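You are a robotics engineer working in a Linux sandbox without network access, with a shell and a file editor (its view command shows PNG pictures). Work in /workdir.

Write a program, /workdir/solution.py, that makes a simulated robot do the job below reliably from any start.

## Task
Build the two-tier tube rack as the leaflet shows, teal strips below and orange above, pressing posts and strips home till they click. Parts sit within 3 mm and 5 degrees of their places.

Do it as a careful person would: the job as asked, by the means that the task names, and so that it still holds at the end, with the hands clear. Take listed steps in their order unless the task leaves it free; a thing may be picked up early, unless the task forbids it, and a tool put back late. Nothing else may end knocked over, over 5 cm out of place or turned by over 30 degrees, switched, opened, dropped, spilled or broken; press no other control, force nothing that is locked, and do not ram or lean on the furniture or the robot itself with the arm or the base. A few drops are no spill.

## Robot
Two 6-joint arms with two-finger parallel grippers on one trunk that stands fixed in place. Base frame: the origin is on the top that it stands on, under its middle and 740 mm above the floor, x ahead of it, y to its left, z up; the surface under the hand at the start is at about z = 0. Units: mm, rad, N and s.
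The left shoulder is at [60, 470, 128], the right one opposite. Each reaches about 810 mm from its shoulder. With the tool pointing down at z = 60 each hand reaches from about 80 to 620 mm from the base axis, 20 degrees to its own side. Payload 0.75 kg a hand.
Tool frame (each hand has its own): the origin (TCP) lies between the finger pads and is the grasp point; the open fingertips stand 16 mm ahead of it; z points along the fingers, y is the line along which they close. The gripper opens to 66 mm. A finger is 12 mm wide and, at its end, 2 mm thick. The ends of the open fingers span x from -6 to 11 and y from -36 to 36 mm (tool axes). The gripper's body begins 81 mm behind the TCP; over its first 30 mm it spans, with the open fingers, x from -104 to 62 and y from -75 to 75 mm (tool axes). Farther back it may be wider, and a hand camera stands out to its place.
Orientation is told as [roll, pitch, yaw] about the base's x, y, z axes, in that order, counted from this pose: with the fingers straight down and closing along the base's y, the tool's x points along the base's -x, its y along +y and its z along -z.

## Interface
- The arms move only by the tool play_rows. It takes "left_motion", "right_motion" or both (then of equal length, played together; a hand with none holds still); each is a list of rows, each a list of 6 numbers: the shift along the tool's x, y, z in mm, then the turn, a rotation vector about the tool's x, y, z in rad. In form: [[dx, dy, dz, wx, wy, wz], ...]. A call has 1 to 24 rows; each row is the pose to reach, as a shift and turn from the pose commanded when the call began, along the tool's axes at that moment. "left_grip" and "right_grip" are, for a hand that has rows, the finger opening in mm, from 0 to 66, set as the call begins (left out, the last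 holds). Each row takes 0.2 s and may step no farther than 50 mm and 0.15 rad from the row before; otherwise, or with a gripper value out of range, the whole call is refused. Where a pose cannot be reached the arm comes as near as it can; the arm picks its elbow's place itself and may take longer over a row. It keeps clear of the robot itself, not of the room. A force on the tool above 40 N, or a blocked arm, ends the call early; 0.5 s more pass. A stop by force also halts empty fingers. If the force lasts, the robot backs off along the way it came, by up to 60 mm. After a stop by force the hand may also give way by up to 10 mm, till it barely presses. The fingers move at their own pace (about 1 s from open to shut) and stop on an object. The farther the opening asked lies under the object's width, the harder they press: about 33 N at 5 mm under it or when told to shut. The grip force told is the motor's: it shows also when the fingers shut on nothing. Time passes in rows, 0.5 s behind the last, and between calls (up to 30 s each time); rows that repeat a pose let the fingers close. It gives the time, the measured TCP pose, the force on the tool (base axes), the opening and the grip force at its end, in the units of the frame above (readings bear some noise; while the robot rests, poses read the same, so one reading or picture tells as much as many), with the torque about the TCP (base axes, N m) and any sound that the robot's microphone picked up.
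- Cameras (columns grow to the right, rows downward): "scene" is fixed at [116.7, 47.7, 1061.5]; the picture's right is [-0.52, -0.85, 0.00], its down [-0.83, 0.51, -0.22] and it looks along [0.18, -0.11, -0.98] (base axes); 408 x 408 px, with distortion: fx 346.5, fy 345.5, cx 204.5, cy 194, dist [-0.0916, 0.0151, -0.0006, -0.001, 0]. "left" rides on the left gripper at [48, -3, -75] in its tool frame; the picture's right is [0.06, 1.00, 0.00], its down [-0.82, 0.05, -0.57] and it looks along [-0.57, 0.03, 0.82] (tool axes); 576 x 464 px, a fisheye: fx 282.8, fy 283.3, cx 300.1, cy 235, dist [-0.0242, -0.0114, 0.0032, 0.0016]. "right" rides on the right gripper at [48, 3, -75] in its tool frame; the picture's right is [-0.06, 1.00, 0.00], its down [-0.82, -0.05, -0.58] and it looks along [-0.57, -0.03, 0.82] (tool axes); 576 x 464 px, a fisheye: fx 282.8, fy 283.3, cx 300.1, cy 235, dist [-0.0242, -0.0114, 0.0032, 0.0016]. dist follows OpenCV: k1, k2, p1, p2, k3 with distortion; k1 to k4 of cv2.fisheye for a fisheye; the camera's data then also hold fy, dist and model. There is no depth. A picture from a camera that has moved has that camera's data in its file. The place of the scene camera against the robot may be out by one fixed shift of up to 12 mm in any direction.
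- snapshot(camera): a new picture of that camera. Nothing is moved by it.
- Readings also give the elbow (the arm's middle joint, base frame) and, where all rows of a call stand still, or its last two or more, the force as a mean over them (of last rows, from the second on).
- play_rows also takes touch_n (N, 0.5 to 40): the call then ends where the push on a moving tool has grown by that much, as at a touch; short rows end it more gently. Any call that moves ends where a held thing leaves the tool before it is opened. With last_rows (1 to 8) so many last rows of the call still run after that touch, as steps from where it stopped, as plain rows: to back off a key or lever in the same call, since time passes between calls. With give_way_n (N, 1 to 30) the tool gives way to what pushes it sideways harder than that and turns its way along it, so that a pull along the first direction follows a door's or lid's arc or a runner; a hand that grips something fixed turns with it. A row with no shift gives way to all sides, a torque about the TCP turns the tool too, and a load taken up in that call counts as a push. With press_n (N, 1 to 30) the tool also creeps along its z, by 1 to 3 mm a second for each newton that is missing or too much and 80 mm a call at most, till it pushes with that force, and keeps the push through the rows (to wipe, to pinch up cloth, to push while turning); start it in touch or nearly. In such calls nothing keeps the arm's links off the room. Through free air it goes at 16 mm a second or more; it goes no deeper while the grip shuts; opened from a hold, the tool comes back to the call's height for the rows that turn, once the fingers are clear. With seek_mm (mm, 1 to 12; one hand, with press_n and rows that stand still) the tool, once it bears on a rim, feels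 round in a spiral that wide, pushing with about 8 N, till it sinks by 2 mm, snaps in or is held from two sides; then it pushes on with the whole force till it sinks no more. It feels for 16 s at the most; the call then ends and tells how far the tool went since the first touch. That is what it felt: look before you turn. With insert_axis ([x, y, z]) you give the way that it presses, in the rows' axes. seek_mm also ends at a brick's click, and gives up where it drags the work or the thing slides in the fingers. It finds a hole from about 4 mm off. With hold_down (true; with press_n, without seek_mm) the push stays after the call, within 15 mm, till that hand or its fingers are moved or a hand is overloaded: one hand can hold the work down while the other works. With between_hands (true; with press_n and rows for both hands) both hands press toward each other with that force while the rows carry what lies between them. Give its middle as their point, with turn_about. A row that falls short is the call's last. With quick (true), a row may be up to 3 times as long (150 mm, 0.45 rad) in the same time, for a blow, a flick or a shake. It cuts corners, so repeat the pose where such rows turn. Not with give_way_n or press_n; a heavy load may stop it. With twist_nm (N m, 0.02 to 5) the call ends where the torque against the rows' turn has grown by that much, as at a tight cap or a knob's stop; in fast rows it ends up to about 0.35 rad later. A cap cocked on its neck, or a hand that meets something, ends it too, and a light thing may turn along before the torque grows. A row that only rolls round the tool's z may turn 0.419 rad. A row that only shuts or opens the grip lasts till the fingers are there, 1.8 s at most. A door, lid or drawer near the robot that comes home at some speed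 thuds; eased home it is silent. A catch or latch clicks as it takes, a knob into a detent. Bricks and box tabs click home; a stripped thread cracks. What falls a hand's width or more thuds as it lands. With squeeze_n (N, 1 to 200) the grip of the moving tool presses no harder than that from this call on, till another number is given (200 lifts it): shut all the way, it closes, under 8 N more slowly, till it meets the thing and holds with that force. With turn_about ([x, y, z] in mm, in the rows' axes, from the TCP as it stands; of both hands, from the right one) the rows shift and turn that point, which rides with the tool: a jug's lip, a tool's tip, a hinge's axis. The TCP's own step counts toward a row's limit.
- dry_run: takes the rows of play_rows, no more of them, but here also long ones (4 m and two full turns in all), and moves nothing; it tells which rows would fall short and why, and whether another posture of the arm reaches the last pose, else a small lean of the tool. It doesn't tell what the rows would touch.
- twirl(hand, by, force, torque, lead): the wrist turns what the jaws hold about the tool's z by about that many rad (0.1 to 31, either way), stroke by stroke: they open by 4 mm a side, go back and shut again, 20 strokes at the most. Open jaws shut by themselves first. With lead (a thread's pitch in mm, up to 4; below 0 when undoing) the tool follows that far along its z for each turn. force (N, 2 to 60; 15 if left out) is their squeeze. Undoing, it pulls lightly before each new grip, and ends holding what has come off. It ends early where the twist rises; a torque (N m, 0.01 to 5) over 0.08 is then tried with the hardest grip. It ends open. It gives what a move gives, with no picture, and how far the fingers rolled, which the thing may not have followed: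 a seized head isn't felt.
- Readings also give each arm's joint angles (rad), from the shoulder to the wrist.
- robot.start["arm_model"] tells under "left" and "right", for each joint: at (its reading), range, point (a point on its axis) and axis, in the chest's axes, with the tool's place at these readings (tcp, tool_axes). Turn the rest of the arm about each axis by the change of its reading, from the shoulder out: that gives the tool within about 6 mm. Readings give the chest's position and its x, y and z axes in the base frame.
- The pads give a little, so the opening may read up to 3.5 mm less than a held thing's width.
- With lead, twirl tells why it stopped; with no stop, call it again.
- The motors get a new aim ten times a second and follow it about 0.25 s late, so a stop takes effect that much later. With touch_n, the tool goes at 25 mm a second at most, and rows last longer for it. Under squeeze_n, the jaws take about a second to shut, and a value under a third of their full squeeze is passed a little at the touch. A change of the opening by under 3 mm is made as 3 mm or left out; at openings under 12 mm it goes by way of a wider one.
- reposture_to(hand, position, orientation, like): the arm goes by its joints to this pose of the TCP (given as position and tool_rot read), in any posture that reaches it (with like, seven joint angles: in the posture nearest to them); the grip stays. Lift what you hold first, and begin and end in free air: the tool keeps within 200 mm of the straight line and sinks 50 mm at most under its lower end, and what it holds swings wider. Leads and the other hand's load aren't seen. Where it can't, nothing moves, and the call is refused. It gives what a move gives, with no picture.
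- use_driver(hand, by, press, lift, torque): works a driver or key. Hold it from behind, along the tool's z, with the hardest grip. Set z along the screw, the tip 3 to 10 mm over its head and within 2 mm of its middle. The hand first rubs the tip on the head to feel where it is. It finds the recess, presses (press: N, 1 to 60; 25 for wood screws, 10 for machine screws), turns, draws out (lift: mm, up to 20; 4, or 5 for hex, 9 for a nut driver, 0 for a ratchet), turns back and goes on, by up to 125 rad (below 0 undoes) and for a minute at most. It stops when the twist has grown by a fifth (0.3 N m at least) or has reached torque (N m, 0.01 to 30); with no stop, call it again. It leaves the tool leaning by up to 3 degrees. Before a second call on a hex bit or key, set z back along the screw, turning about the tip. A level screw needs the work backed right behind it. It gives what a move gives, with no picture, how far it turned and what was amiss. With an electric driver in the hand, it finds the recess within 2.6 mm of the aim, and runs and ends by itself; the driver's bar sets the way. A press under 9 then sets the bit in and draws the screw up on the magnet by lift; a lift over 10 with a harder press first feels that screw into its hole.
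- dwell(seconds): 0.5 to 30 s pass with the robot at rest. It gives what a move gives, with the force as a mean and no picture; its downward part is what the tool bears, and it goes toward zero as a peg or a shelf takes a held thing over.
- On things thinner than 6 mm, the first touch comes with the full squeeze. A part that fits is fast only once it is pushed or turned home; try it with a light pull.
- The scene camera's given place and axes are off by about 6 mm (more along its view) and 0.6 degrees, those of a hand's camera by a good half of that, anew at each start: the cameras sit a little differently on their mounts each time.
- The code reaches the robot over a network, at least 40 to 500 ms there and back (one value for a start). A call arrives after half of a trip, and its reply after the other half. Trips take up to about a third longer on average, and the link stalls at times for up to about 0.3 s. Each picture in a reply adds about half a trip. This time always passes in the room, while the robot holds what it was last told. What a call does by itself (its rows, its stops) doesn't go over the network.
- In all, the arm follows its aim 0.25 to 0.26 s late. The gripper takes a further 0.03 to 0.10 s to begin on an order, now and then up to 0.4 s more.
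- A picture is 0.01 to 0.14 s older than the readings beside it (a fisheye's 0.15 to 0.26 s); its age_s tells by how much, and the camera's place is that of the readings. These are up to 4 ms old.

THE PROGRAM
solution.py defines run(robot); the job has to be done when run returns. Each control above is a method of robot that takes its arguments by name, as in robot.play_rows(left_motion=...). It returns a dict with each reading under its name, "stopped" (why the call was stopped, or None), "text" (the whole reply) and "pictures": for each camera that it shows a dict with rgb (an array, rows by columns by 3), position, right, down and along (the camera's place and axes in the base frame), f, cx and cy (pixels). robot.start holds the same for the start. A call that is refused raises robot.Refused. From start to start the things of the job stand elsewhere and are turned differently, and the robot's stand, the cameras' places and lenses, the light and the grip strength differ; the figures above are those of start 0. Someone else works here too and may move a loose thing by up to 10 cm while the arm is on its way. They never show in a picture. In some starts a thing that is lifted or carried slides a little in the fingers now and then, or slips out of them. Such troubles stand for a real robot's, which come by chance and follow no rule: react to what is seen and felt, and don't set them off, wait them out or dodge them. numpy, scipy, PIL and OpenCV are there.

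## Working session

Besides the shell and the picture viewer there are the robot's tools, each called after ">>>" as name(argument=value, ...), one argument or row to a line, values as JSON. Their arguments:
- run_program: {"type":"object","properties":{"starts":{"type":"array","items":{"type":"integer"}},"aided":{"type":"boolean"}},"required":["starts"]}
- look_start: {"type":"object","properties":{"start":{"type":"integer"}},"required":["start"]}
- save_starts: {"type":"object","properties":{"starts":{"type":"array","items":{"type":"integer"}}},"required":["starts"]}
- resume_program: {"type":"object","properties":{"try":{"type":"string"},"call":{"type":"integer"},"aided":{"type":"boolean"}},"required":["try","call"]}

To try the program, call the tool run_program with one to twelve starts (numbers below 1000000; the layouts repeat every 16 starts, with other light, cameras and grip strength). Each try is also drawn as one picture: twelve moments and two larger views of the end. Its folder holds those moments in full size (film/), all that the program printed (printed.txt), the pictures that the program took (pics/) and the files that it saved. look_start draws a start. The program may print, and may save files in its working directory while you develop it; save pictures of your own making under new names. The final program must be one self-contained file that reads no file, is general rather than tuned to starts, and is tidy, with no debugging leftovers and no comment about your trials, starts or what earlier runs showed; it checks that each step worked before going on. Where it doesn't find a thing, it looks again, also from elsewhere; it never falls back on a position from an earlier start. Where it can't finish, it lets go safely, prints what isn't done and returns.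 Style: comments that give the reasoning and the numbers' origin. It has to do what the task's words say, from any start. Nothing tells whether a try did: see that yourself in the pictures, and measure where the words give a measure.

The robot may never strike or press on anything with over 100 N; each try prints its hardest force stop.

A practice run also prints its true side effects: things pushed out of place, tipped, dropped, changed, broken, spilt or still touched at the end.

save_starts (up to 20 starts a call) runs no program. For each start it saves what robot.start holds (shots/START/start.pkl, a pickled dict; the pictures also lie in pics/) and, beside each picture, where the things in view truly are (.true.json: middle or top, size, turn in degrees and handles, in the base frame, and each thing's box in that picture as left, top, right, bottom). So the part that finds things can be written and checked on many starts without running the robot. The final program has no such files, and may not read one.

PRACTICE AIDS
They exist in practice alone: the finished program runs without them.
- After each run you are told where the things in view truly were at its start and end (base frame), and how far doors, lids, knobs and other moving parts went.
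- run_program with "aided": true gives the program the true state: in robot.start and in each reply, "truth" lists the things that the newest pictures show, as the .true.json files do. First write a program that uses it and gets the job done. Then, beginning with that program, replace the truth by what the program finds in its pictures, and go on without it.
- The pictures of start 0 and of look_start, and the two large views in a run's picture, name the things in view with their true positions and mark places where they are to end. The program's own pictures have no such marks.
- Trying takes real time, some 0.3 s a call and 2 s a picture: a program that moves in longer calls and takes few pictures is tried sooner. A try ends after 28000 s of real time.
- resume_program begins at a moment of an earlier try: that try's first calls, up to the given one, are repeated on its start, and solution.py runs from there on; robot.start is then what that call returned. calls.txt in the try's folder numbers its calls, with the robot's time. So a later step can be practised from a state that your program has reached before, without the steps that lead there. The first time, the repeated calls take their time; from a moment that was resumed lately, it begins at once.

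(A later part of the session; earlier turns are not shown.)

```bash
cd /workdir; cat src/h_job.py | tail -n +301
```

```text
        self.sight_load(arm, shot)
        return there

    def tool_for(self, arm, place):
        """The tool's pose with the held part at a place in the rack's axes."""
        return self.calibration.rack @ place @ inverse(arm.load.place)

    def off_seat(self, arm, target, points):
        """How far these points of the held part are from their places, in the rack's axes."""
        return apply(inverse(self.calibration.rack) @ arm.true_pose() @ arm.load.place, points) - apply(target, points)

    def hover(self, arm, target, height):
        """A wide look at the rack, and then a close one from over the seat; once more, if the two disagree."""
        kind, over = arm.load.kind, shifted(target, height * Z)
        marks = grid_of([-RAIL_X, RAIL_X], np.linspace(-POST_Y, POST_Y, 5), [30 if kind == "post" else target[2, 3]])
        for _ in range(2):
            self.sight_load(arm, self.look_at_rack(arm, marks, over))
            if min(arm.slack(arm.joints(self.tool_for(arm, place))) for place in (target, over)) < -0.08:
                raise Setback("the seat is out of reach with the part held like this")
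            # A strip or a rail would hide the very rail that it is to meet: it steps aside, towards the arm.
            side = np.sign(apply(inverse(self.calibration.rack), arm.shoulder)[0] - target[0, 3]) * (kind not in RODS)
            self.travel(arm, arm.joints(self.tool_for(arm, shifted(over, 28 * side * X))), hold=1)
            if self.sight_both(arm):
                break

    def look_at_rack(self, arm, points, held_at=None):
        """A picture of these points of the rack, measured against the rack, which may have been pushed or moved."""
        for attempt, doubt in enumerate((2, 8, 2, 8)):
            if attempt == 2:
                self.relocate_rack()
            self.calibration.loosen_rack((doubt, doubt, doubt / 130))
            near = None if held_at is None else arm.joints(self.tool_for(arm, held_at))
            shot = self.look(arm, apply(self.calibration.rack, points), near, 200)
            if self.sight_rack(shot):
                return shot
        raise Setback("the rack does not show from close by")

    def push_on(self, arm, target):
        """Tries the part on its pins, socket or posts in a spiral of light touches, and presses it home once it sinks."""
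        kind, entry = arm.load.kind, ENTRY[arm.load.kind]
        keys = np.outer([1] if kind == "post" else [1, -1], KEY[kind] * X)
        self.hover(arm, target, entry + 16)
        point = apply(self.calibration.rack @ target, keys).mean(0)
        # The shoulder lowers the part along an arc, which is to pass through the aim where the part enters.
        arc = arm.rates(point + entry * Z)[:, 1]
        arm.clicked = False
        for offset in SPIRAL * SEARCH_PITCH[kind]:
            def over():
                return shifted(self.tool_for(arm, shifted(target, offset + (entry - 1) * Z)), 6 * arc / arc[2])

            arm.line(over(), pace=12, hold=1)
            self.sight_both(arm)
            arm.settle(over(), apply(arm.load.place, keys), [0.8, 0.8, 2.5], 5)
            say("    over", offset, *self.off_seat(arm, target, keys))
            arm.sink(point, entry + 14)
            height = self.off_seat(arm, target, keys)[:, 2].mean()
            say("      down", *self.off_seat(arm, target, keys), arm.force)
            # On the rim, a part is as high as its entry; with one end only on a pin or post, half as high.
            if height < (0.7 if "strip" in kind else 0.45) * entry and self.press_home(arm, target, keys):
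                return True
            self.lift(arm, max(entry + 5 - self.off_seat(arm, target, keys)[:, 2].min(), 4))
            self.calibration.loosen_rack((0.7, 0.7, 0.005))
            arm.load.cov = arm.load.cov + hold_doubt(arm.load.place, [0.5 * Z], [0.015 * Y])
        return False

    def press_home(self, arm, target, keys):
        """Presses till it clicks; push fits take up to 30 N. A rail has no click, and only has to be down."""
        kind, point, home = arm.load.kind, apply(arm.load.place, keys).mean(0), apply(self.calibration.rack @ target, keys).mean(0)
        if kind == "rail":
            return abs(arm.press(point, home, 16, 10)[2]) < 4.5
        off = arm.press(point, home, 36, 3.5 if kind == "post" else 10)
        if kind == "post" and not arm.clicked and off[2] < -3.5:
            self.press_top(arm, target)
            return True
        return arm.clicked

    def press_top(self, arm, seat):
        """In a weak grip a post slides before it clicks. It is left in its socket, and the shut fingers press on its top."""
        post, R = Thing("post", self.calibration.rack @ seat), arm.true_pose()[:3, :3]
        tip = FINGERTIPS[0] - 5 * np.clip(3 * R[2, 0], -1, 1) * X       # of leaning fingertips, the lower corner
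        self.release(arm)
        self.loose.append(post)

        def over(height):
            return pose(post.line()[1] + height * Z - R @ tip, R)

        for _ in range(3):
            arm.line(over(25), grip=66, hold=4)
            self.refit(post, arm.snapshot(), True)      # till it is home, it leans in its socket
            arm.grip(0)
            arm.line(over(7), hold=1)
            arm.settle(over(7), [tip], [1, 1, 2.5], 5)
            arm.sink(post.line()[1], 13)
            off = arm.press(tip, post.line()[1], 36, 5)
            self.lift(arm, 20)
            if arm.clicked or np.abs(off).max() < 4:    # having borne the whole force, it is home in any case
                return self.loose.remove(post)
        raise Setback("a post does not click")

    def lay_tube(self, arm, target, attempt):
        """A tube has under 1 mm to spare at each end. So one end is dipped into its pocket and slid to the back wall.

        A second attempt dips and slides farther, in case the tube is not where it is thought to be in the fingers.
        """
        self.hover(arm, target, 28)

        def dipped(k, angle, out, up):
            end = target[:3, 3] + k * TUBE_LENGTH / 2 * X
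            return self.tool_for(arm, pose(end + k * out * X + up * Z, rot_y(k * angle)) @ pose(-end) @ target)

        # First the end that the camera sees, if the arm allows.
        seen = -np.sign((target @ inverse(arm.load.place))[0, 0])
        first = max((seen, -seen), key=lambda k: min(arm.slack(arm.joints(dipped(k, 0.08, 0, 18))), 0.03))
        ends, pads = np.outer([1, -1], TUBE_LENGTH / 2 * X), -(arm.load.place[:3, 3] @ arm.load.place[:3, 0]) * X
        angle, back, out, up = ((0.08, -6, 3, 2.5), (0.11, -10, 7, 0))[attempt]
        for k in (first, -first):
            arm.line(dipped(k, angle, back, 18), hold=1)
            arm.settle(dipped(k, angle, back, 18), arm.load.line(), [2, 1.8, 4], 3)
            for place in (dipped(k, angle, back, up), dipped(k, angle, out, up), dipped(k, 0, out - 0.5, 2)):
                arm.line(place, pace=5, free=False)
                say("    tube", k, *self.off_seat(arm, target, ends), arm.force)
            arm.sink(apply(self.calibration.rack @ target, pads), 12)
            height = self.off_seat(arm, target, pads)[2]
            say("    tube down", round(height, 1), pads[0].round(), *self.off_seat(arm, target, ends), arm.force)
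            # With an end on top of a wall, its middle would stay 6.5 mm too high; with nothing under it, it sinks on.
            if -6 < height < 4 + 1.5 * attempt:
                return True
            self.lift(arm, 20 - min(height, 2))
        return False

    def inspect_rail(self, arm, seat):
        """A rail has no click to vouch for it. An end that has missed its post lies 13 mm or more too high."""
        for _ in range(2):
            self.calibration.loosen_rack((2, 2, 0.015))
            rack = self.calibration.rack
            rail, turned = [Thing("rail", rack @ seat @ pose(rotation=rot_z(turn)), spread(2, 2, 5, 0.02, 0.05, 0.02))
                            for turn in FACINGS["rail"]]
            shot = self.look(arm, rail.line(5))
            self.sight_rack(shot, [rail])
            align(shot, shot.camera, shot.cov, [turned] + self.scenery(), shot.mask, 3)
            off = apply(inverse(rack), rail.line()) - Thing("rail", seat).line()
            say("    check", rail.seen, round(rail.support, 2), round(turned.support, 2), *off)
            if turned.evidence > 1.1 * rail.evidence:
                rail = turned
            elif off[:, 2].max() < 7.5 and rail.support > 0.4:
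                return
        self.loose.append(rail)
        raise Setback("a rail is not in its seat")

    def inspect_tubes(self, arm, wanted):
        """Looks at the ends of the tubes of one tier, till each end of those `wanted` has been seen in its pocket.

        A tube that shows out of its pocket twice, or once with no picture to the contrary, is taken to be loose again.
        """
        tier = [part for part in self.built if part.kind == "tube" and part.place[2, 3] == wanted[0].place[2, 3]]
        votes = {(part, k): 0 for part in tier for k in (1, -1)}
        for _ in range(4):
            open_ends = [(part, k) for (part, k), vote in votes.items() if vote == -1 or vote == 0 and part in wanted]
            if not open_ends:
                break
            ends = np.array([part.place[:3, 3] + k * x * X for part, k in open_ends for x in (95, 115)])
            shot = self.look_at_rack(arm, ends)
            for part, k in votes:
                votes[part, k] += {True: 1, None: 0, False: -1}[pocket_filled(shot, self.calibration.rack @ part.place, k)]
            say("    pockets", [(int(part.place[1, 3]), vote) for (part, k), vote in votes.items() if vote < 1])
        astray = [part for part in tier if min(votes[part, 1], votes[part, -1]) < 0]
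        for part in astray:
            self.built.remove(part)
            self.loose.append(Thing("tube", shifted(self.calibration.rack @ part.place, 7 * Z)))
        if astray:
            raise Setback("a tube is not in its pockets")

    def deliver(self, plan):
        """Brings the held part into its seat, and checks that it is there."""
        arm, kind = plan.arm, plan.thing.kind
        target = inverse(self.calibration.rack) @ plan.target
        for attempt in range(2):
            if self.lay_tube(arm, target, attempt) if kind == "tube" else self.push_on(arm, target):
                break
            self.lift(arm, 25)
        else:
            if "strip" in kind:     # a tube that sticks out would be in its way
                self.put_aside(arm)
                self.inspect_tubes(arm, [part for part in self.built if part.kind == "tube"][-5:])
            raise Setback(f"a {kind} does not go in")
        self.release(arm)
        if kind == "rail":
            self.inspect_rail(arm, plan.seat)
        self.built.append(Thing(kind, plan.seat))
        if kind == "tube":
            self.inspect_tubes(arm, self.built[-1:])

    # ------------------------------------------------------------ step by step

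    def recover(self):
        """Gets the hands free."""
        for arm in sorted(self.arms, key=lambda arm: arm is not self.busy):
            if arm.load and arm.opening < 5:
                self.lost, arm.load = Thing(arm.load.kind, arm.true_pose() @ arm.load.place), None
            if arm is self.busy:
                self.lift(arm)
            if arm.load:
                self.call_up(arm)
                self.put_aside(arm)

    def open_step(self):
        """The first step of the leaflet that is not done: its number, the kind of part, and the empty seats."""
        for number, (kind, seats) in enumerate(STEPS):
            seats = [seat for seat in seats if not any(np.allclose(part.place[:3, 3], seat[:3, 3]) for part in self.built)]
            if seats:
                return number, kind, seats

    def build(self):
        """Moves part after part. Each step may take 8 more moves than it has seats, twice over for relays."""
        moves, trouble = [0] * len(STEPS), None
        while step := self.open_step():
            number, kind, seats = step
            if not moves[number] and not trouble:
                self.checkpoint(number)
            moves[number] += 1
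            if moves[number] > 2 * len(STEPS[number][1]) + 8:
                raise Failed(f"a {kind} could not be put in ({trouble})")
            try:
                if trouble:
                    self.recover()
                    trouble = None
                self.search(kind, len(seats))
                plan = self.take(self.choose(kind, seats))
                self.lift(plan.arm)
                if plan.seat is None:
                    self.set_down(plan.arm, plan.target)
                else:
                    self.deliver(plan)
            except Setback as setback:
                say("SETBACK", setback)
                trouble = setback
        self.checkpoint(len(STEPS))

    def checkpoint(self, number):
        pass

    def withdraw(self):
        """Leaves the hands empty and clear of everything."""
        for _ in range(3):
            try:
                if any(arm.load for arm in self.arms):
                    self.recover()
                if self.busy:
                    self.travel(self.busy, self.resting(self.busy), grip=66)
                return
            except Setback as setback:
                print(f"Held up while withdrawing: {setback}.")

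    def missing(self):
        counts = {kind: COUNT[kind] - sum(part.kind == kind for part in self.built) for kind in COUNT}
        return ", ".join(f"{count} x {kind}" for kind, count in counts.items() if count)


def run(robot):
    job = Job(robot)
    try:
        job.survey()
        job.build()
        print("The rack is built.")
    except (Failed, Setback, robot.Refused) as reason:
        say("FAILED", reason)
        print(f"Not done: {reason}. Not built in: {job.missing()}.")
    job.withdraw()
```

```bash
cd /workdir; cat src/g_world.py
```

```text
# ---------------------------------------------------------------- what stands where

def tier(foot, strip):
    return [("tube", [pose((0, i * POCKET_PITCH, foot + POCKET_FLOOR + TUBE_RADIUS)) for i in range(-2, 3)]),
            (strip, [pose((k * RAIL_X, 0, foot + RAIL_TOP), rot_z(np.pi / 2)) for k in (1, -1)])]


# The leaflet's steps 2 to 7: a kind of part, and its seats in the rack's axes.
STEPS = (tier(PLATE_TOP, "teal strip")
         + [("post", [standing_at(*xy) for xy in grid_of([-RAIL_X, RAIL_X], [-POST_Y, POST_Y])]),
            ("rail", [rail_place(k, UPPER_FOOT) @ inverse(ALONG) for k in (1, -1)])]
         + tier(UPPER_FOOT, "orange strip"))
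COUNT = {kind: sum(len(seats) for other, seats in STEPS if other == kind) for kind in PIECES}

# Where each hand looks down at first: x, y (towards its own side) and its heading; together they cover the table.
OVERVIEWS = [(350, -30, -1.0), (370, 80, -1.57), (370, 330, -1.57), (170, 230, 0), (350, 230, 0), (540, 230, 0)]
BY_THE_WALL = [(520, 440, 0), (400, 470, 1.57), (250, 440, 0)]


class Failed(Exception):
    """A step that cannot be done."""


class World:
    """The arms, the rack with what is built in, and the loose parts; and the ways to look at them."""

    def __init__(self, robot):
        self.calibration = Calibration()
        self.arms = [Arm(robot, side, self.calibration) for side in SIGN]
        self.rng = np.random.default_rng(1)
        self.loose, self.built = [], []
        # Till the table has been seen, all of it is taken to be as high as a standing post.
        self.fixed, self.wood = furniture([])
        self.fixed = np.maximum(self.fixed, 140)
        self.busy = None
        self.lost = None        # a part that has gone missing, where it was last
        for arm in self.arms:
            arm.take_command()

    # ------------------------------------------------------------ room

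    def relief(self, without=None, finished=False):
        """All that stands on the table, but for one thing; if `finished`, with the whole rack built."""
        heights, rack = self.fixed.copy(), self.calibration.rack
        # Wood is as high as a cradle's ribs, except for the floor between them under a cradled tube. Any other
        # raised tube lies on something, perhaps unseen, that the fingers must not take along.
        floor = np.zeros_like(heights)
        for thing in self.loose:
            if self.cradled(thing):
                paint(floor, *apply(thing.place, [(-30, 0, 0), (30, 0, 0)]), 26)
                for x in (-68, 68):
                    paint(heights, *apply(upright(thing.kind, thing.place), [(x, -20, 5), (x, 20, 5)]), 8)
            elif thing.kind == "tube" and thing.place[2, 3] > 12:
                paint(heights, *thing.line() - 4.5 * Z, 12)
        heights = np.maximum(heights, self.wood * np.where(floor > 0, 9, 28)).astype(np.float32)
        for y in np.linspace(-84, 84, 9):
            paint(heights, *apply(rack, [(-102, y, PLATE_TOP), (102, y, PLATE_TOP)]), 20)
        for k in (1, -1):
            paint_thing(heights, "rail", rack @ rail_place(k, PLATE_TOP) @ inverse(ALONG))
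        for part in [Thing(kind, seat) for kind, seats in STEPS for seat in seats] if finished else self.built:
            paint_thing(heights, part.kind, rack @ part.place)
        for thing in self.loose:
            if thing is not without:
                paint_thing(heights, thing.kind, thing.place)
        return Relief(heights)

    def cradled(self, thing):
        """Whether it is a tube at a cradle's height (22 mm), level, with wood beside it."""
        beside = cells_of(apply(upright(thing.kind, thing.place), grid_of([-40, 0, 40], np.arange(-120, 121, 15), [0])))
        return (thing.kind == "tube" and thing.place[2, 3] > 16 and abs(thing.place[2, 0]) < 0.04
                and self.wood[tuple(beside.T)].sum() > 5)

    def carried(self, arm):
        """The points of the hand and of what it holds, in tool axes."""
        points = hand_points(arm.opening)
        if arm.load:
            line = arm.load.line(25) - 6 * arm.true_pose()[2, :3] * (arm.load.kind in RODS)
            points = np.r_[points, line]
        return points

    def resting(self, arm):
        """Beside its own shoulder, out of the other arm's way and above everything."""
        k = SIGN[arm.side]
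        return arm.joints(pose((215, 440 * k, 330), rot_z(-0.2 * k) @ DOWN))

    def call_up(self, arm):
        """One arm works at a time; the other rests."""
        if self.busy not in (None, arm):
            self.travel(self.busy, self.resting(self.busy))
        self.busy = arm

    def travel(self, arm, goal, **options):
        return arm.follow(way_to(arm, goal, self.relief(), self.carried(arm)), **options)

    # ------------------------------------------------------------ looking

    def overview(self, arm, target, heading, distance):
        """A picture from above a spot, leaning and turning no more than the arm's length and the walls require."""
        target = np.r_[target[:2], 0.0]
        sideways = np.cross(unit((target - arm.shoulder) * [1, 1, 0]), Z)
        changes = grid_of(np.arange(-8, 17) * 0.06, np.arange(-3, 4) * 0.25)
        turns = [rot_vec(lean * sideways) @ rot_z(heading + turn) @ rot_y(-0.05) @ DOWN for lean, turn in changes]
        tools = np.array([pose(target - R @ (distance * unit([-0.17, 0, 1]) + arm.mount[:3, 3]), R) for R in turns])
        costs = pose_costs(arm, shifted(tools, -20 * Z), 66, self.relief(), 20) + np.abs(changes) @ [12, 6]
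        if costs.min() > 18:
            return []
        self.call_up(arm)
        self.travel(arm, arm.joints(tools[costs.argmin()]), hold=1, grip=None if arm.load else 66)
        return [arm.snapshot()]

    def look(self, arm, points, near=None, distance=220, aim=-4 * Z):
        """A picture that shows the points, taken with the joints close to `near`, so that their errors are alike."""
        self.call_up(arm)
        opening = arm.opening if arm.load else 66
        carried = self.carried(arm) if arm.load else hand_points(opening)
        q = vantage(arm, points, arm.q if near is None else near, self.relief(), carried, opening, self.rng, distance, aim)
        if q is not None:
            self.travel(arm, q, hold=1, grip=None if arm.load else opening)
        return arm.snapshot()

    def rack_bodies(self, place=None):
        """The rack as it is built so far. Rods mirror the rack around them, so they only count as hiding it."""
        place = self.calibration.rack if place is None else place
        solid, rods = list(BASE), []
        for part in self.built:
            pieces = [(shape, part.place @ T) for shape, T in SLEEVES.get(part.kind, part.pieces)]
            (rods if part.kind in RODS else solid).extend(pieces)
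        return [Body(solid, place), Body(rods, place, traced=False)]

    def scenery(self, without=None):
        """The rack and the loose parts, as bodies that only hide a part or lie behind it."""
        return [Body(body.pieces, body.place, traced=False) for body in self.rack_bodies() + self.loose if body is not without]

    def sight_rack(self, shot, others=(), least=50):
        """Measures the camera against the rack, and other bodies with it. False if the rack is not there."""
        arm, bodies = shot.arm, self.rack_bodies() + list(others)
        if arm.load:
            bodies.append(Body(arm.load.pieces, inverse(arm.mount) @ arm.load.place, carried=True, traced=False))
        shot.locate()
        camera, cov = align(shot, shot.camera, self.calibration.camera_cov(arm, shot.q, True), bodies, shot.mask, 3)
        say("    rack", bodies[0].seen, round(bodies[0].support, 2), round(bodies[0].firmness, 2), step_to(shot.camera, camera)[:3])
        if bodies[0].seen < least or bodies[0].support < 0.45 or bodies[0].firmness < 0.3:
            return False
        self.calibration.learn(arm, shot.q, camera, cov[:6, :6])
        shot.locate()
        return True

    def find_rack(self, shots):
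        """Searches whole pictures for the rack. It looks the same when turned by half, so the nearer turn is kept."""
        for shot in shots:
            for place in find_plates(PlanView(shot, 15))[:2]:
                if place[:3, 0] @ self.calibration.rack[:3, 0] < 0:
                    place = place @ pose(rotation=rot_z(np.pi))
                bodies = self.rack_bodies(place)
                bodies[0].cov = spread(12, 12, 0, 0, 0, 0.06)
                align(shot, shot.camera, shot.cov, bodies, shot.mask, 3)
                if bodies[0].seen > 250 and bodies[0].support > 0.6:
                    self.calibration.set_rack(bodies[0].place, (25, 25, 0.1))
                    return self.sight_rack(shot)
        return False

    def balance_white(self, arm, shots):
        """The plate is white, which shows the camera's colour cast."""
        spots = apply(self.calibration.rack, grid_of(np.linspace(-70, 70, 8), np.linspace(-80, 80, 8), [PLATE_TOP]))
        colours = np.log(8 + np.concatenate(
            [shot.colours(shot.pixels(apply(inverse(shot.camera), spots))[None])[0, shot.shows(spots)] for shot in shots]))
        colours = colours[colours.max(1) < 5.5]      # not burnt out
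        if len(colours):
            arm.white = np.median(colours[:, [0, 2]] - colours[:, [1]], axis=0)

    def sweep(self, arm, jitter=0.0):
        k = SIGN[arm.side]
        views = np.array(OVERVIEWS + (BY_THE_WALL if k < 0 else []))
        views += jitter * self.rng.uniform(-1, 1, views.shape) * [40, 40, 0.5]
        return [shot for x, y, heading in views for shot in self.overview(arm, (x, k * y), k * heading, 400)]

    def survey(self):
        """Finds the rack, calibrates both arms on it, and lists the loose parts."""
        for arm in self.arms:
            self.travel(arm, self.resting(arm))
        shots, found = [], False
        for arm in self.arms:
            mine = self.sweep(arm)
            found = found or self.find_rack(mine)
            if not found:
                mine = self.sweep(arm, 1.0)
                if not self.find_rack(mine):
                    raise Failed("the rack's base is not to be seen")
                found = True
            close = self.look_around(self.calibration.rack[:3, 3], 290, arm)
            for shot in mine[:1] + close + mine[1:]:
                self.calibration.travelled(arm.side, 600)
                self.sight_rack(shot)
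            self.calibration.travelled(arm.side, 2000)
            for shot in mine + close:
                shot.locate()
            self.balance_white(arm, mine + close)
            shots += mine
        for shot in shots:
            shot.locate()
        self.fixed, self.wood = furniture([PlanView(shot, 0) for shot in shots])
        beside = GROUND[(self.fixed > 500) & (np.abs(GROUND[..., 0] - 250) < 100)][:, 1]
        self.arms[1].wall = shoulder_of("right")[1] - beside.max(initial=GROUND[0, 0, 1])
        self.gather(shots, list(PIECES))
        for thing in self.loose:
            thing.fallen = False

    def look_around(self, spot, distance=380, arm=None):
        """Two pictures from above a spot, so turned that what the fingers hide in one shows in the other."""
        arm = arm or min(self.arms, key=lambda arm: np.linalg.norm(arm.shoulder - spot))
        heading = np.arctan2(*(spot - arm.shoulder)[1::-1]) + self.rng.uniform(-0.3, 0.3)
        return [shot for turn in (0.9, -0.9) for shot in self.overview(arm, spot, heading + turn, distance)]

    def relocate_rack(self):
        """The rack is not where it was: looks for it near there, then all over."""
        spot = self.calibration.rack[:3, 3]
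        if not (self.find_rack(self.look_around(spot)) or any(self.find_rack(self.sweep(arm, 1.0)) for arm in self.arms)):
            raise Failed("the rack is not to be seen")

    def stock(self, kind):
        return [thing for thing in self.loose if thing.kind == kind]

    def lacking(self, kind):
        return COUNT[kind] - sum(thing.kind == kind for thing in self.loose + self.built)

    def search(self, kind, needed):
        """Looks around where a part went missing; while too few are known, all over the table from new viewpoints."""
        if self.lost:
            lost, self.lost, known = self.lost, None, len(self.loose)
            self.gather(self.look_around(lost.place[:3, 3]), [lost.kind])
            for thing in self.loose[known:]:
                thing.misses = lost.misses * thing.overlaps(lost, 16)
        for arm in 2 * sorted(self.arms, key=lambda arm: arm is not self.busy):
            if len(self.stock(kind)) < needed:
                self.gather(self.sweep(arm, 1.0), [kind])
        if not self.stock(kind):
            raise Failed(f"no {kind} is to be found")

    def gather(self, shots, kinds):
        """Lists the parts of these kinds that the pictures show; while some are lacking, doubtful ones get a closer look."""
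        doubtful = self.list_things(shots, kinds)
        for kind in kinds:
            for thing in [thing for thing in doubtful if thing.kind == kind][:self.lacking(kind) + 2]:
                if self.lacking(kind) and not any(thing.overlaps(other, 16) for other in self.stock(kind)):
                    self.list_things(self.look_around(thing.place[:3, 3], 260), [kind])

    def list_things(self, shots, kinds):
        """Adds the parts that clearly show to the loose ones, as far as any are lacking. Gives the rest, likeliest first."""
        rack = self.calibration.rack
        bars = [kind for kind in kinds if kind != "post" or len(kinds) == 1]     # a post lies only after a fall
        found = [bar for shot in shots for bar in find_bars(PlanView(shot, 12), bars)]
        found += find_post_tops(shots) if "post" in kinds else []
        known = self.loose + [Thing(part.kind, rack @ part.place) for part in self.built] + [
            Thing("rail", rack @ rail_place(k, PLATE_TOP) @ inverse(ALONG)) for k in (1, -1)]
        clear, doubtful, tried = [], [], []
        for score, kind, place in sorted(found, key=lambda f: -f[0]):
            thing = Thing(kind, place)
            taken = [other for other in known + clear
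                     if other.kind == kind or other.kind == "tube" and kind == "post" and not thing.standing]
            if (any(thing.overlaps(other, 16) for other in taken) or score < LEAST_SCORE[kind]
                    or any(thing.overlaps(other, 5) for other in tried if other.kind == kind)
                    or self.fixed[tuple(cells_of(place[:3, 3]))] > 60):
                continue
            tried.append(thing)
            thing = examine(kind, place, shots, tumbled=len(kinds) == 1)
            thing.score = score + thing.support
            say("  candidate", kind, round(score, 2), round(thing.support, 2), thing.place[:3, 3].round())
            if not any(thing.overlaps(other, 10) for other in taken):
                (clear if thing.support > LEAST_SUPPORT[kind] else doubtful).append(thing)
        for thing in sorted(clear, key=lambda thing: -thing.score):
            if self.lacking(thing.kind):
                self.loose.append(thing)
                if thing.kind in RODS and not thing.standing:
                    thing.trace(shots)
        return sorted(doubtful, key=lambda thing: -thing.score)


def examine(kind, place, shots, tumbled):
    """Fits a part near this place; a rail with its pockets either way round."""
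    options = [Thing(kind, place @ pose(rotation=rot_z(turn)), Thing(kind, place).doubt(1.3)) for turn in FACINGS[kind]]
    thing = max(options, key=lambda option: option.fit(shots))
    thing.fallen = True
    if tumbled and kind not in RODS and thing.support < LEAST_SUPPORT[kind]:
        # On another side its edges do not fit, but its outline does: that covers at least its narrowest view.
        areas = [max(match_outlines(shot, kind, place), key=lambda match: match[0]) for shot in thing.best_shots(shots)[:2]]
        if areas:
            thing.place = areas[0][1]
            thing.support = np.mean([area for area, _ in areas]) / LEAST_AREA[kind.split()[-1]] * LEAST_SUPPORT[kind]
            say("    outline", [round(area) for area, _ in areas])
    return thing


LEAST_AREA = {"strip": 1000, "rail": 2200}
LEAST_SCORE = {"tube": 0.4, "post": 0.45, "teal strip": 0.33, "orange strip": 0.33, "rail": 0.33}
LEAST_SUPPORT = {"tube": 0.55, "post": 0.33, "teal strip": 0.35, "orange strip": 0.35, "rail": 0.55}


def say(*words):
    with np.printoptions(precision=1, suppress=True, linewidth=200):
        print(*words)
```

```bash
cd /workdir; cat src/f_plan.py
```

```text
# ---------------------------------------------------------------- keeping clear

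def disc(radius):
    return cv2.getStructuringElement(cv2.MORPH_ELLIPSE, (2 * int(radius / CELL) + 1,) * 2)


def cells_of(points):
    return np.clip(np.rint((points[..., :2] - GROUND[0, 0]) / CELL).astype(int), 0, np.array(GROUND.shape[:2]) - 1)


def paint(heights, a, b, half):
    """Raises the heights within `half` of the line from a to b to that line."""
    a, b = np.asarray(a, float), np.asarray(b, float)
    low, high = cells_of(np.minimum(a, b) - half), cells_of(np.maximum(a, b) + half) + 1
    window = np.s_[low[0]:high[0], low[1]:high[1]]
    offset, along = GROUND[window] - a[:2], (b - a)[:2]
    share = np.clip(offset @ along / (along @ along + 1e-6), 0, 1)
    near = np.linalg.norm(offset - share[..., None] * along, axis=-1) <= half
    heights[window] = np.maximum(heights[window], near * (a[2] + share * (b[2] - a[2])))


def paint_thing(heights, kind, place):
    half = LENGTH[kind] / 2
    if abs(place[2, 0]) > 0.8:
        top = apply(place, np.sign(place[2, 0]) * half * X)
        paint(heights, top, top, 7)
    elif kind in RODS:
        paint(heights, *apply(place, [(-half, 0, 0), (half, 0, 0)]) + 5 * Z, 5.5)
    else:
        low = (half - 9, 9.5, RAIL_TOP) if kind == "rail" else (half - 9, 9.5, 8.1)
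        high = (PIN_Y, 3, 34) if kind == "rail" else (23, 5, 13.7)
        for x, width, top in (low, high):
            paint(heights, *apply(place, [(-x, 0, top), (x, 0, top)]), width)


def furniture(views):
    """The heights of walls, leaflet and the robot's own feet, and where wood (cradles, post block) stands."""
    bare, wood, seen = np.zeros((3,) + GROUND.shape[:2], np.float32)
    for view in views:
        _, red, blue, valid = np.moveaxis(cv2.blur(view.image, (5, 5)), -1, 0)
        valid = valid > 0.99
        bare[view.crop] += valid & ((red + blue < -0.06) & (red - blue < 0.2) | (red > 0.45))   # or an orange strip
        wood[view.crop] += valid & (red > 0.1) & (blue < -0.25) & (red < 0.45)
        seen[view.crop] += valid
    bare = cv2.morphologyEx((bare > 0.3 * seen).astype(np.uint8), cv2.MORPH_OPEN, disc(8))
    bare = cv2.morphologyEx(bare, cv2.MORPH_CLOSE, disc(16)) > 0
    wood = cv2.morphologyEx((wood > 0.45 * seen).astype(np.uint8), cv2.MORPH_OPEN, disc(6))
    x, y = np.moveaxis(GROUND, -1, 0)
    # Where the green table ends ahead, a leaflet leans back; where it ends at a side, something tall stands.
    last_x = np.where(bare, x, 520).max(0, initial=520)
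    heights = np.clip(1.6 * (x - last_x), 0, 300).astype(np.float32)
    heights[y < np.where(bare, y, -570).min(1, keepdims=True, initial=-570)] = 600
    heights[(y > 530) & (x > 250)] = 350
    paint(heights, (0, 0, 600), (-60, 0, 600), 50)      # the pole between the arms
    for side in SIGN:
        foot = shoulder_of(side) * [1, 1, 0]
        paint(heights, foot + 14 * Z, foot + 14 * Z, 108)
        paint(heights, foot + 85 * Z, foot + 85 * Z, 100)
        paint(heights, foot + 170 * Z, foot + 170 * Z - 60 * X, 62)
    return heights, cv2.morphologyEx(wood, cv2.MORPH_CLOSE, disc(10)) > 0


class Relief:
    """The heights of all that stands on the table, widened by 2, 8 and 20 mm. Going straight up is always free."""

    def __init__(self, heights):
        self.levels = [cv2.dilate(heights, disc(radius)) for radius in (2, 8, 20)]

    def depths(self, points):
        """For each set of points, how far its deepest one is under each of the three reliefs."""
        at = cells_of(points)
        at = at[..., 0] * GROUND.shape[1] + at[..., 1]
        return [np.maximum(level.ravel()[at] - np.maximum(points[..., 2], 0), 0).max(-1) for level in self.levels]

    def cost(self, points):
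        touch, close, near = self.depths(points)
        return (6 * np.minimum(touch / 2, 1) + 0.3 * np.minimum(touch, 60) + 2 * np.minimum(close / 8, 1)
                + np.minimum(near / 20, 1) + 0.8 * np.maximum(0.5 - points[..., 2].min(-1), 0))


def hand_points(opening):
    """Points on the hand, in tool axes, as one hand's camera shows the other. The fingers flare backward."""
    back = np.array([0, 4, 9, 16, 26, 38, 52, 66.0])[:, None]
    parts = [np.hstack([x + dx * back, k * (opening / 2 + y + dy * back), TIP - back])
             for k in (1, -1) for x, dx in ((-1.6, -0.41), (3.3, -0.05), (8.3, 0.31)) for y, dy in ((0, 0.1), (1.7, 0.42))]
    return np.concatenate(parts + [
        grid_of([-19, -6, 8, 21], np.linspace(-75, 75, 12), [-81]),     # the crossbar that the fingers slide on
        grid_of([-19, 21], np.linspace(-75, 75, 7), [-103]),
        grid_of([-36, 38], [-20, 0, 20], [-85, -135]),
        grid_of([-104, -90, -76, -62], [-25, -8, 8, 25], [-107]),       # the housing opposite the camera
        grid_of([-110], [-25, 0, 25], [-130]),
        grid_of([48, 66], [-12, 0, 12], [-66, -88]),                    # the camera
        grid_of([-32, 0, 32], [-34, 34], [-160, -200])])


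def arm_points(arm, tools, q, carried):
    """Points carried by the tool, with some under the forearm, for a stack of tool poses and their readings."""
    elbow = arm.shoulder + UPPER_ARM * pointing(q[:, 0], q[:, 1])
    along = pointing(q[:, 0], q[:, 1] + q[:, 2])
    forearm = elbow[:, None] + np.linspace(100, FOREARM, 7)[:, None] * along[:, None] - 42 * Z
    return np.concatenate([apply(tools, carried), forearm], 1)


def strain(arm, q):
    slack = arm.slack(q)
    return np.where(slack > 0, 3 * np.maximum(1 - slack / 0.2, 0) ** 2, np.inf)


def foot_room(arm, q, carried):
    """The robot keeps its hand, as the readings place it, out of a cylinder round the arm's foot (sized by dry runs)."""
    hands = Rotation.from_euler("ZY", np.c_[q[:, 0], q[:, 1] + q[:, 2]]) * Rotation.from_euler("ZYZ", q[:, 3:])
    wrists = UPPER_ARM * pointing(q[:, 0], q[:, 1]) + FOREARM * pointing(q[:, 0], q[:, 1] + q[:, 2])
    x, y, z = np.moveaxis(wrists[:, None] + (carried + HAND * Z) @ hands.inv().as_matrix(), -1, 0)
    return np.maximum(np.hypot(x, y) - 112, z + arm.shoulder[2] - 87).min(1)


def pose_costs(arm, tools, opening, relief, lift):
    """For tool poses that must be reached from `lift` above: a cost for lack of room and for joints near their ends."""
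    q, hand = arm.joints(tools), hand_points(opening)
    cost = np.maximum(strain(arm, q), strain(arm, arm.joints(shifted(tools, lift * Z))))
    ok = np.isfinite(cost)
    if ok.any():
        cost[ok] += relief.cost(arm_points(arm, tools[ok], q[ok], hand))
    folded = ok & (q[:, 2] > 2)
    if folded.any():
        cost[folded] += 0.06 * np.maximum(18 - foot_room(arm, q[folded], hand), 0) ** 2
    return cost


# ---------------------------------------------------------------- choosing a grasp

LIFT = 45.0     # straight up by this much frees a part from the block, the cradle or the rack


def grasp(tilt, along, depth, height=0.0):
    """The tool in a part's axes: leaning by `tilt`, the fingers' middle line meets (along, 0, height) `depth` behind the tips."""
    R = rot_y(-tilt) @ DOWN
    return pose((along, 0, height) - R @ [3.3, 0, TIP - depth], R)


def post_grasps():
    """A standing post is held near its top, the hand leaning to the side on which the camera still looks down at
    the rack. At about 29 degrees the camera would look along the post and not see its lower end."""
    for lean, depth in grid_of(np.radians([-12, 0, 10, 18, 39, 46, 54, 62]), [2, 9]):
        yield grasp(np.pi / 2 - lean, 20 - POST_LENGTH / 2, depth), ((lean - 0.15) / 0.5) ** 2 + 4 * (depth < 5), 12, 26, True


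def bar_grasps(kind):
    """Beyond 40 degrees of lean, the gripper's body would meet the table."""
    for tilt in np.radians([0, 10, -10, 20, -20, 30, -30, 40, -40]):
        corner = 5 * abs(np.sin(tilt))      # a leaning fingertip's lower corner is this far under its middle
        lean = (tilt / (0.5 if kind == "tube" else 0.4)) ** 2
        if kind == "tube":
            for along, (under, shallow) in product((0, 20, -20, 40, -40, 65, -65), ((9, 0), (5.2, 0.5), (3.8, 2))):
                yield grasp(tilt, along, (under - corner) / np.cos(tilt)), lean + (along / 32) ** 2 + shallow, 12, 24, True
        elif kind == "rail":    # by the solid part under its pockets
            for along, turn in product((0, 14, -14, 28, -28, 50, -50, 68, -68), (0, np.pi)):
                yield (pose(rotation=rot_z(turn)) @ grasp(tilt, along, 0, 3 + corner), lean + min((along / 14) ** 2, 5),
                       19.9, 33, abs(along) < 30)
        else:
            # By the rib, with an opening of less than the whole width: the tips come to rest on the shoulders beside it.
            for along in (0, 10, -10, 18, -18):
                yield grasp(tilt, along, 0, 8.7 + corner), lean + (along / 14) ** 2, 11.2, 16.5, True
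            # Where there is no room for that: by the ends of the rib, or by a flat end of the strip.
            yield pose(rotation=rot_z(np.pi / 2)) @ grasp(tilt, 0, 0, 8.7 + corner), lean + 3, 55.6, 66, False
            for along in (45, -45, 64, -64):
                yield grasp(tilt, along, 0, 3 + corner), lean + 4, 19.9, 33, False


class Grasps:
    """The ways to hold a kind of part: the tool's poses in its axes; what speaks against each (leaning, holding off
    the middle, holding shallowly); the width held and the opening on the way there; and whether the hold is firm
    enough to seat the part, or only serves to lay it elsewhere."""

    def __init__(self, kind):
        ways = post_grasps() if kind == "post" else bar_grasps(kind)
        self.poses, self.dislike, self.widths, self.openings, self.firm = map(np.array, zip(*ways))


def turns_for(kind):
    """The turns that leave a part as it is, and what speaks against holding it so."""
    ends = [np.eye(3)] if kind == "rail" else [np.eye(3), rot_z(np.pi)]
    rolls = {"tube": np.radians([0, 9, -9, 18, -18, 27, -27]), "post": np.arange(24) * np.pi / 12}.get(kind, [0.0])
    return (np.array([pose(rotation=rot_x(roll) @ end) for end in ends for roll in rolls]),
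            np.array([(roll / 0.25) ** 2 * (kind == "tube") for _ in ends for roll in rolls]))


GRASPS = {kind: Grasps(kind) for kind in PIECES}
TURNS = {kind: turns_for(kind) for kind in PIECES}


def upright(kind, place):
    """A part's place; a lying rod's is rolled so that its z points up."""
    along = place[:3, 0]
    if kind not in RODS or abs(along[2]) > 0.8:
        return place
    across = unit(np.cross(Z, along))
    return pose(place[:3, 3], np.column_stack([along, across, np.cross(along, across)]))


def holds(arms, kind, place, relief, seated=False):
    """For each arm, and each grasp of a part at this place, the best of the part's equal poses: (costs, poses)."""
    (turns, dislike), grasps = TURNS[kind], GRASPS[kind]
    places, found = upright(kind, place) @ turns, {}
    for arm in arms:
        costs = np.full((len(grasps.poses), len(turns)), np.inf)
        for opening in set(grasps.openings):
            group = (grasps.openings == opening) & (grasps.firm | (not seated))
            if group.any():
                tools = (places[None] @ grasps.poses[group, None]).reshape(-1, 4, 4)
                costs[group] = pose_costs(arm, tools, opening, relief, LIFT).reshape(-1, len(turns)) + dislike
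        found[arm] = costs.min(1), places[costs.argmin(1)]
    return found


class Plan:
    """The best way to move a part, given the holds at both ends: the arm, the grasp, and the part's two poses."""

    def __init__(self, thing, starts, ends, seat=None):
        grasps = GRASPS[thing.kind]
        costs = {arm: starts[arm][0] + ends[arm][0] + grasps.dislike + thing.misses for arm in starts}
        self.arm = min(costs, key=lambda arm: costs[arm].min())
        i = costs[self.arm].argmin()
        self.thing, self.ends, self.seat, self.cost = thing, ends, seat, costs[self.arm][i]
        self.grasp, self.source, self.target = grasps.poses[i], starts[self.arm][1][i], ends[self.arm][1][i]
        self.width, self.opening = grasps.widths[i], grasps.openings[i]


# ---------------------------------------------------------------- ways and viewpoints

def raised(arm, q, by):
    """Readings with the tool higher by so much; where the arm is too short for that, it draws the hand in."""
    T = shifted(arm.true_pose(q), by * Z)
    inward = unit((arm.shoulder - T[:3, 3]) * [1, 1, 0])
    readings = arm.joints(np.array([shifted(T, inward * d) for d in np.arange(0, 200, 4)]))
    return arm.off_wall(np.clip(readings[np.argmax(readings[:, 2] > JOINT_LOW[2])], JOINT_LOW, JOINT_HIGH))


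def way_to(arm, goal, relief, carried):
    """Readings that lead up, across and down to the goal, no higher than is needed to stay well clear."""
    def swept(way):
        return arm_points(arm, np.array([arm.true_pose(q) for q in way]), np.array(way), carried)

    ends = arm.q, goal
    lows = swept(ends)[..., 2].min(1)
    # A longer way also keeps above any lying part (34 mm), for it may have been moved.
    floor = 44 if np.linalg.norm(step_to(*map(arm.true_pose, ends))[:3]) > 120 else 14
    best = None
    for level in np.arange(min(lows), 330, 20):
        up, down = [[raised(arm, q, h) for h in np.linspace(0, level - low, int((level - low) / 30) + 2)]
                    if level > low else [q] for q, low in zip(ends, lows)]
        count = int(np.abs(up[-1] - down[-1]) @ [30, 30, 25, 10, 12, 8]) + 2
        points = swept([arm.off_wall(q) for q in np.linspace(up[-1], down[-1], count)])
        # Near a wall the ends themselves are within the margin; no height helps there.
        _, close, near = relief.depths(points - 14 * Z)
        risk = (close.max() + np.where(near < 150, near, 0).max() + max(floor - points[..., 2].min(), 0)
                + relief.depths(swept(up + down))[0].max())
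        if best is None or risk < best[0] - 1:
            # The arm trails its command, so it is given a row's time to reach each corner.
            best = risk, up[1:] + up[1:][-1:] + arm.swing_way(up[-1], down[-1]) + down[1:][-1:] + down[-2::-1]
        if risk == 0:
            break
    return best[1]


def vantage(arm, points, near, relief, carried, opening, rng, distance, aim):
    """Readings close to `near` at which the camera shows most of the points; each call draws other candidates.

    It is to look along `aim`, the more strictly the longer that is.
    """
    count = 3000
    turns = Rotation.from_rotvec(rng.normal(size=(count, 3)) * rng.uniform(0.02, 0.5, (count, 1))).as_matrix()
    tools = np.tile(np.eye(4), (count, 1, 1))
    tools[:, :3, :3] = turns @ arm.true_pose(near)[:3, :3]
    # The camera sees from 12 degrees on its own side of the tool's z to 25 on the other, and on between the fingers.
    sight = unit(np.column_stack([rng.uniform(-0.7, 0.1, count), rng.normal(0, 0.12, count), np.ones(count)]))
    ranges = distance * rng.uniform(0.8, 1.7, count)
    tools[:, :3, 3] = points.mean(0) - np.einsum("nij,nj->ni", tools[:, :3, :3], sight * ranges[:, None] + arm.mount[:3, 3])
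    q = arm.joints(tools)
    ok = arm.slack(q) > 0.02
    if not ok.any():
        return None
    tools, q, ranges = tools[ok], q[ok], ranges[ok]
    cameras = tools @ arm.mount
    rays = points - cameras[:, None, :3, 3]
    uv = arm.lens.pixels(rays @ cameras[:, :3, :3])
    shown = arm.lens.inside(uv, 22) & (arm.lens.colours(uv, finger_mask(arm.lens, arm.mount, opening - 6)) == 0)
    cost = (14 * (1 - shown.mean(1)) + np.abs(q - near) @ [3, 2, 2, 2.5, 2.5, 1.5] + 2 * ranges / distance + 0.3 * strain(arm, q)
            - unit(rays.mean(1)) @ aim + 5 * relief.cost(arm_points(arm, tools, q, carried) - 22 * Z))
    return q[cost.argmin()]
```

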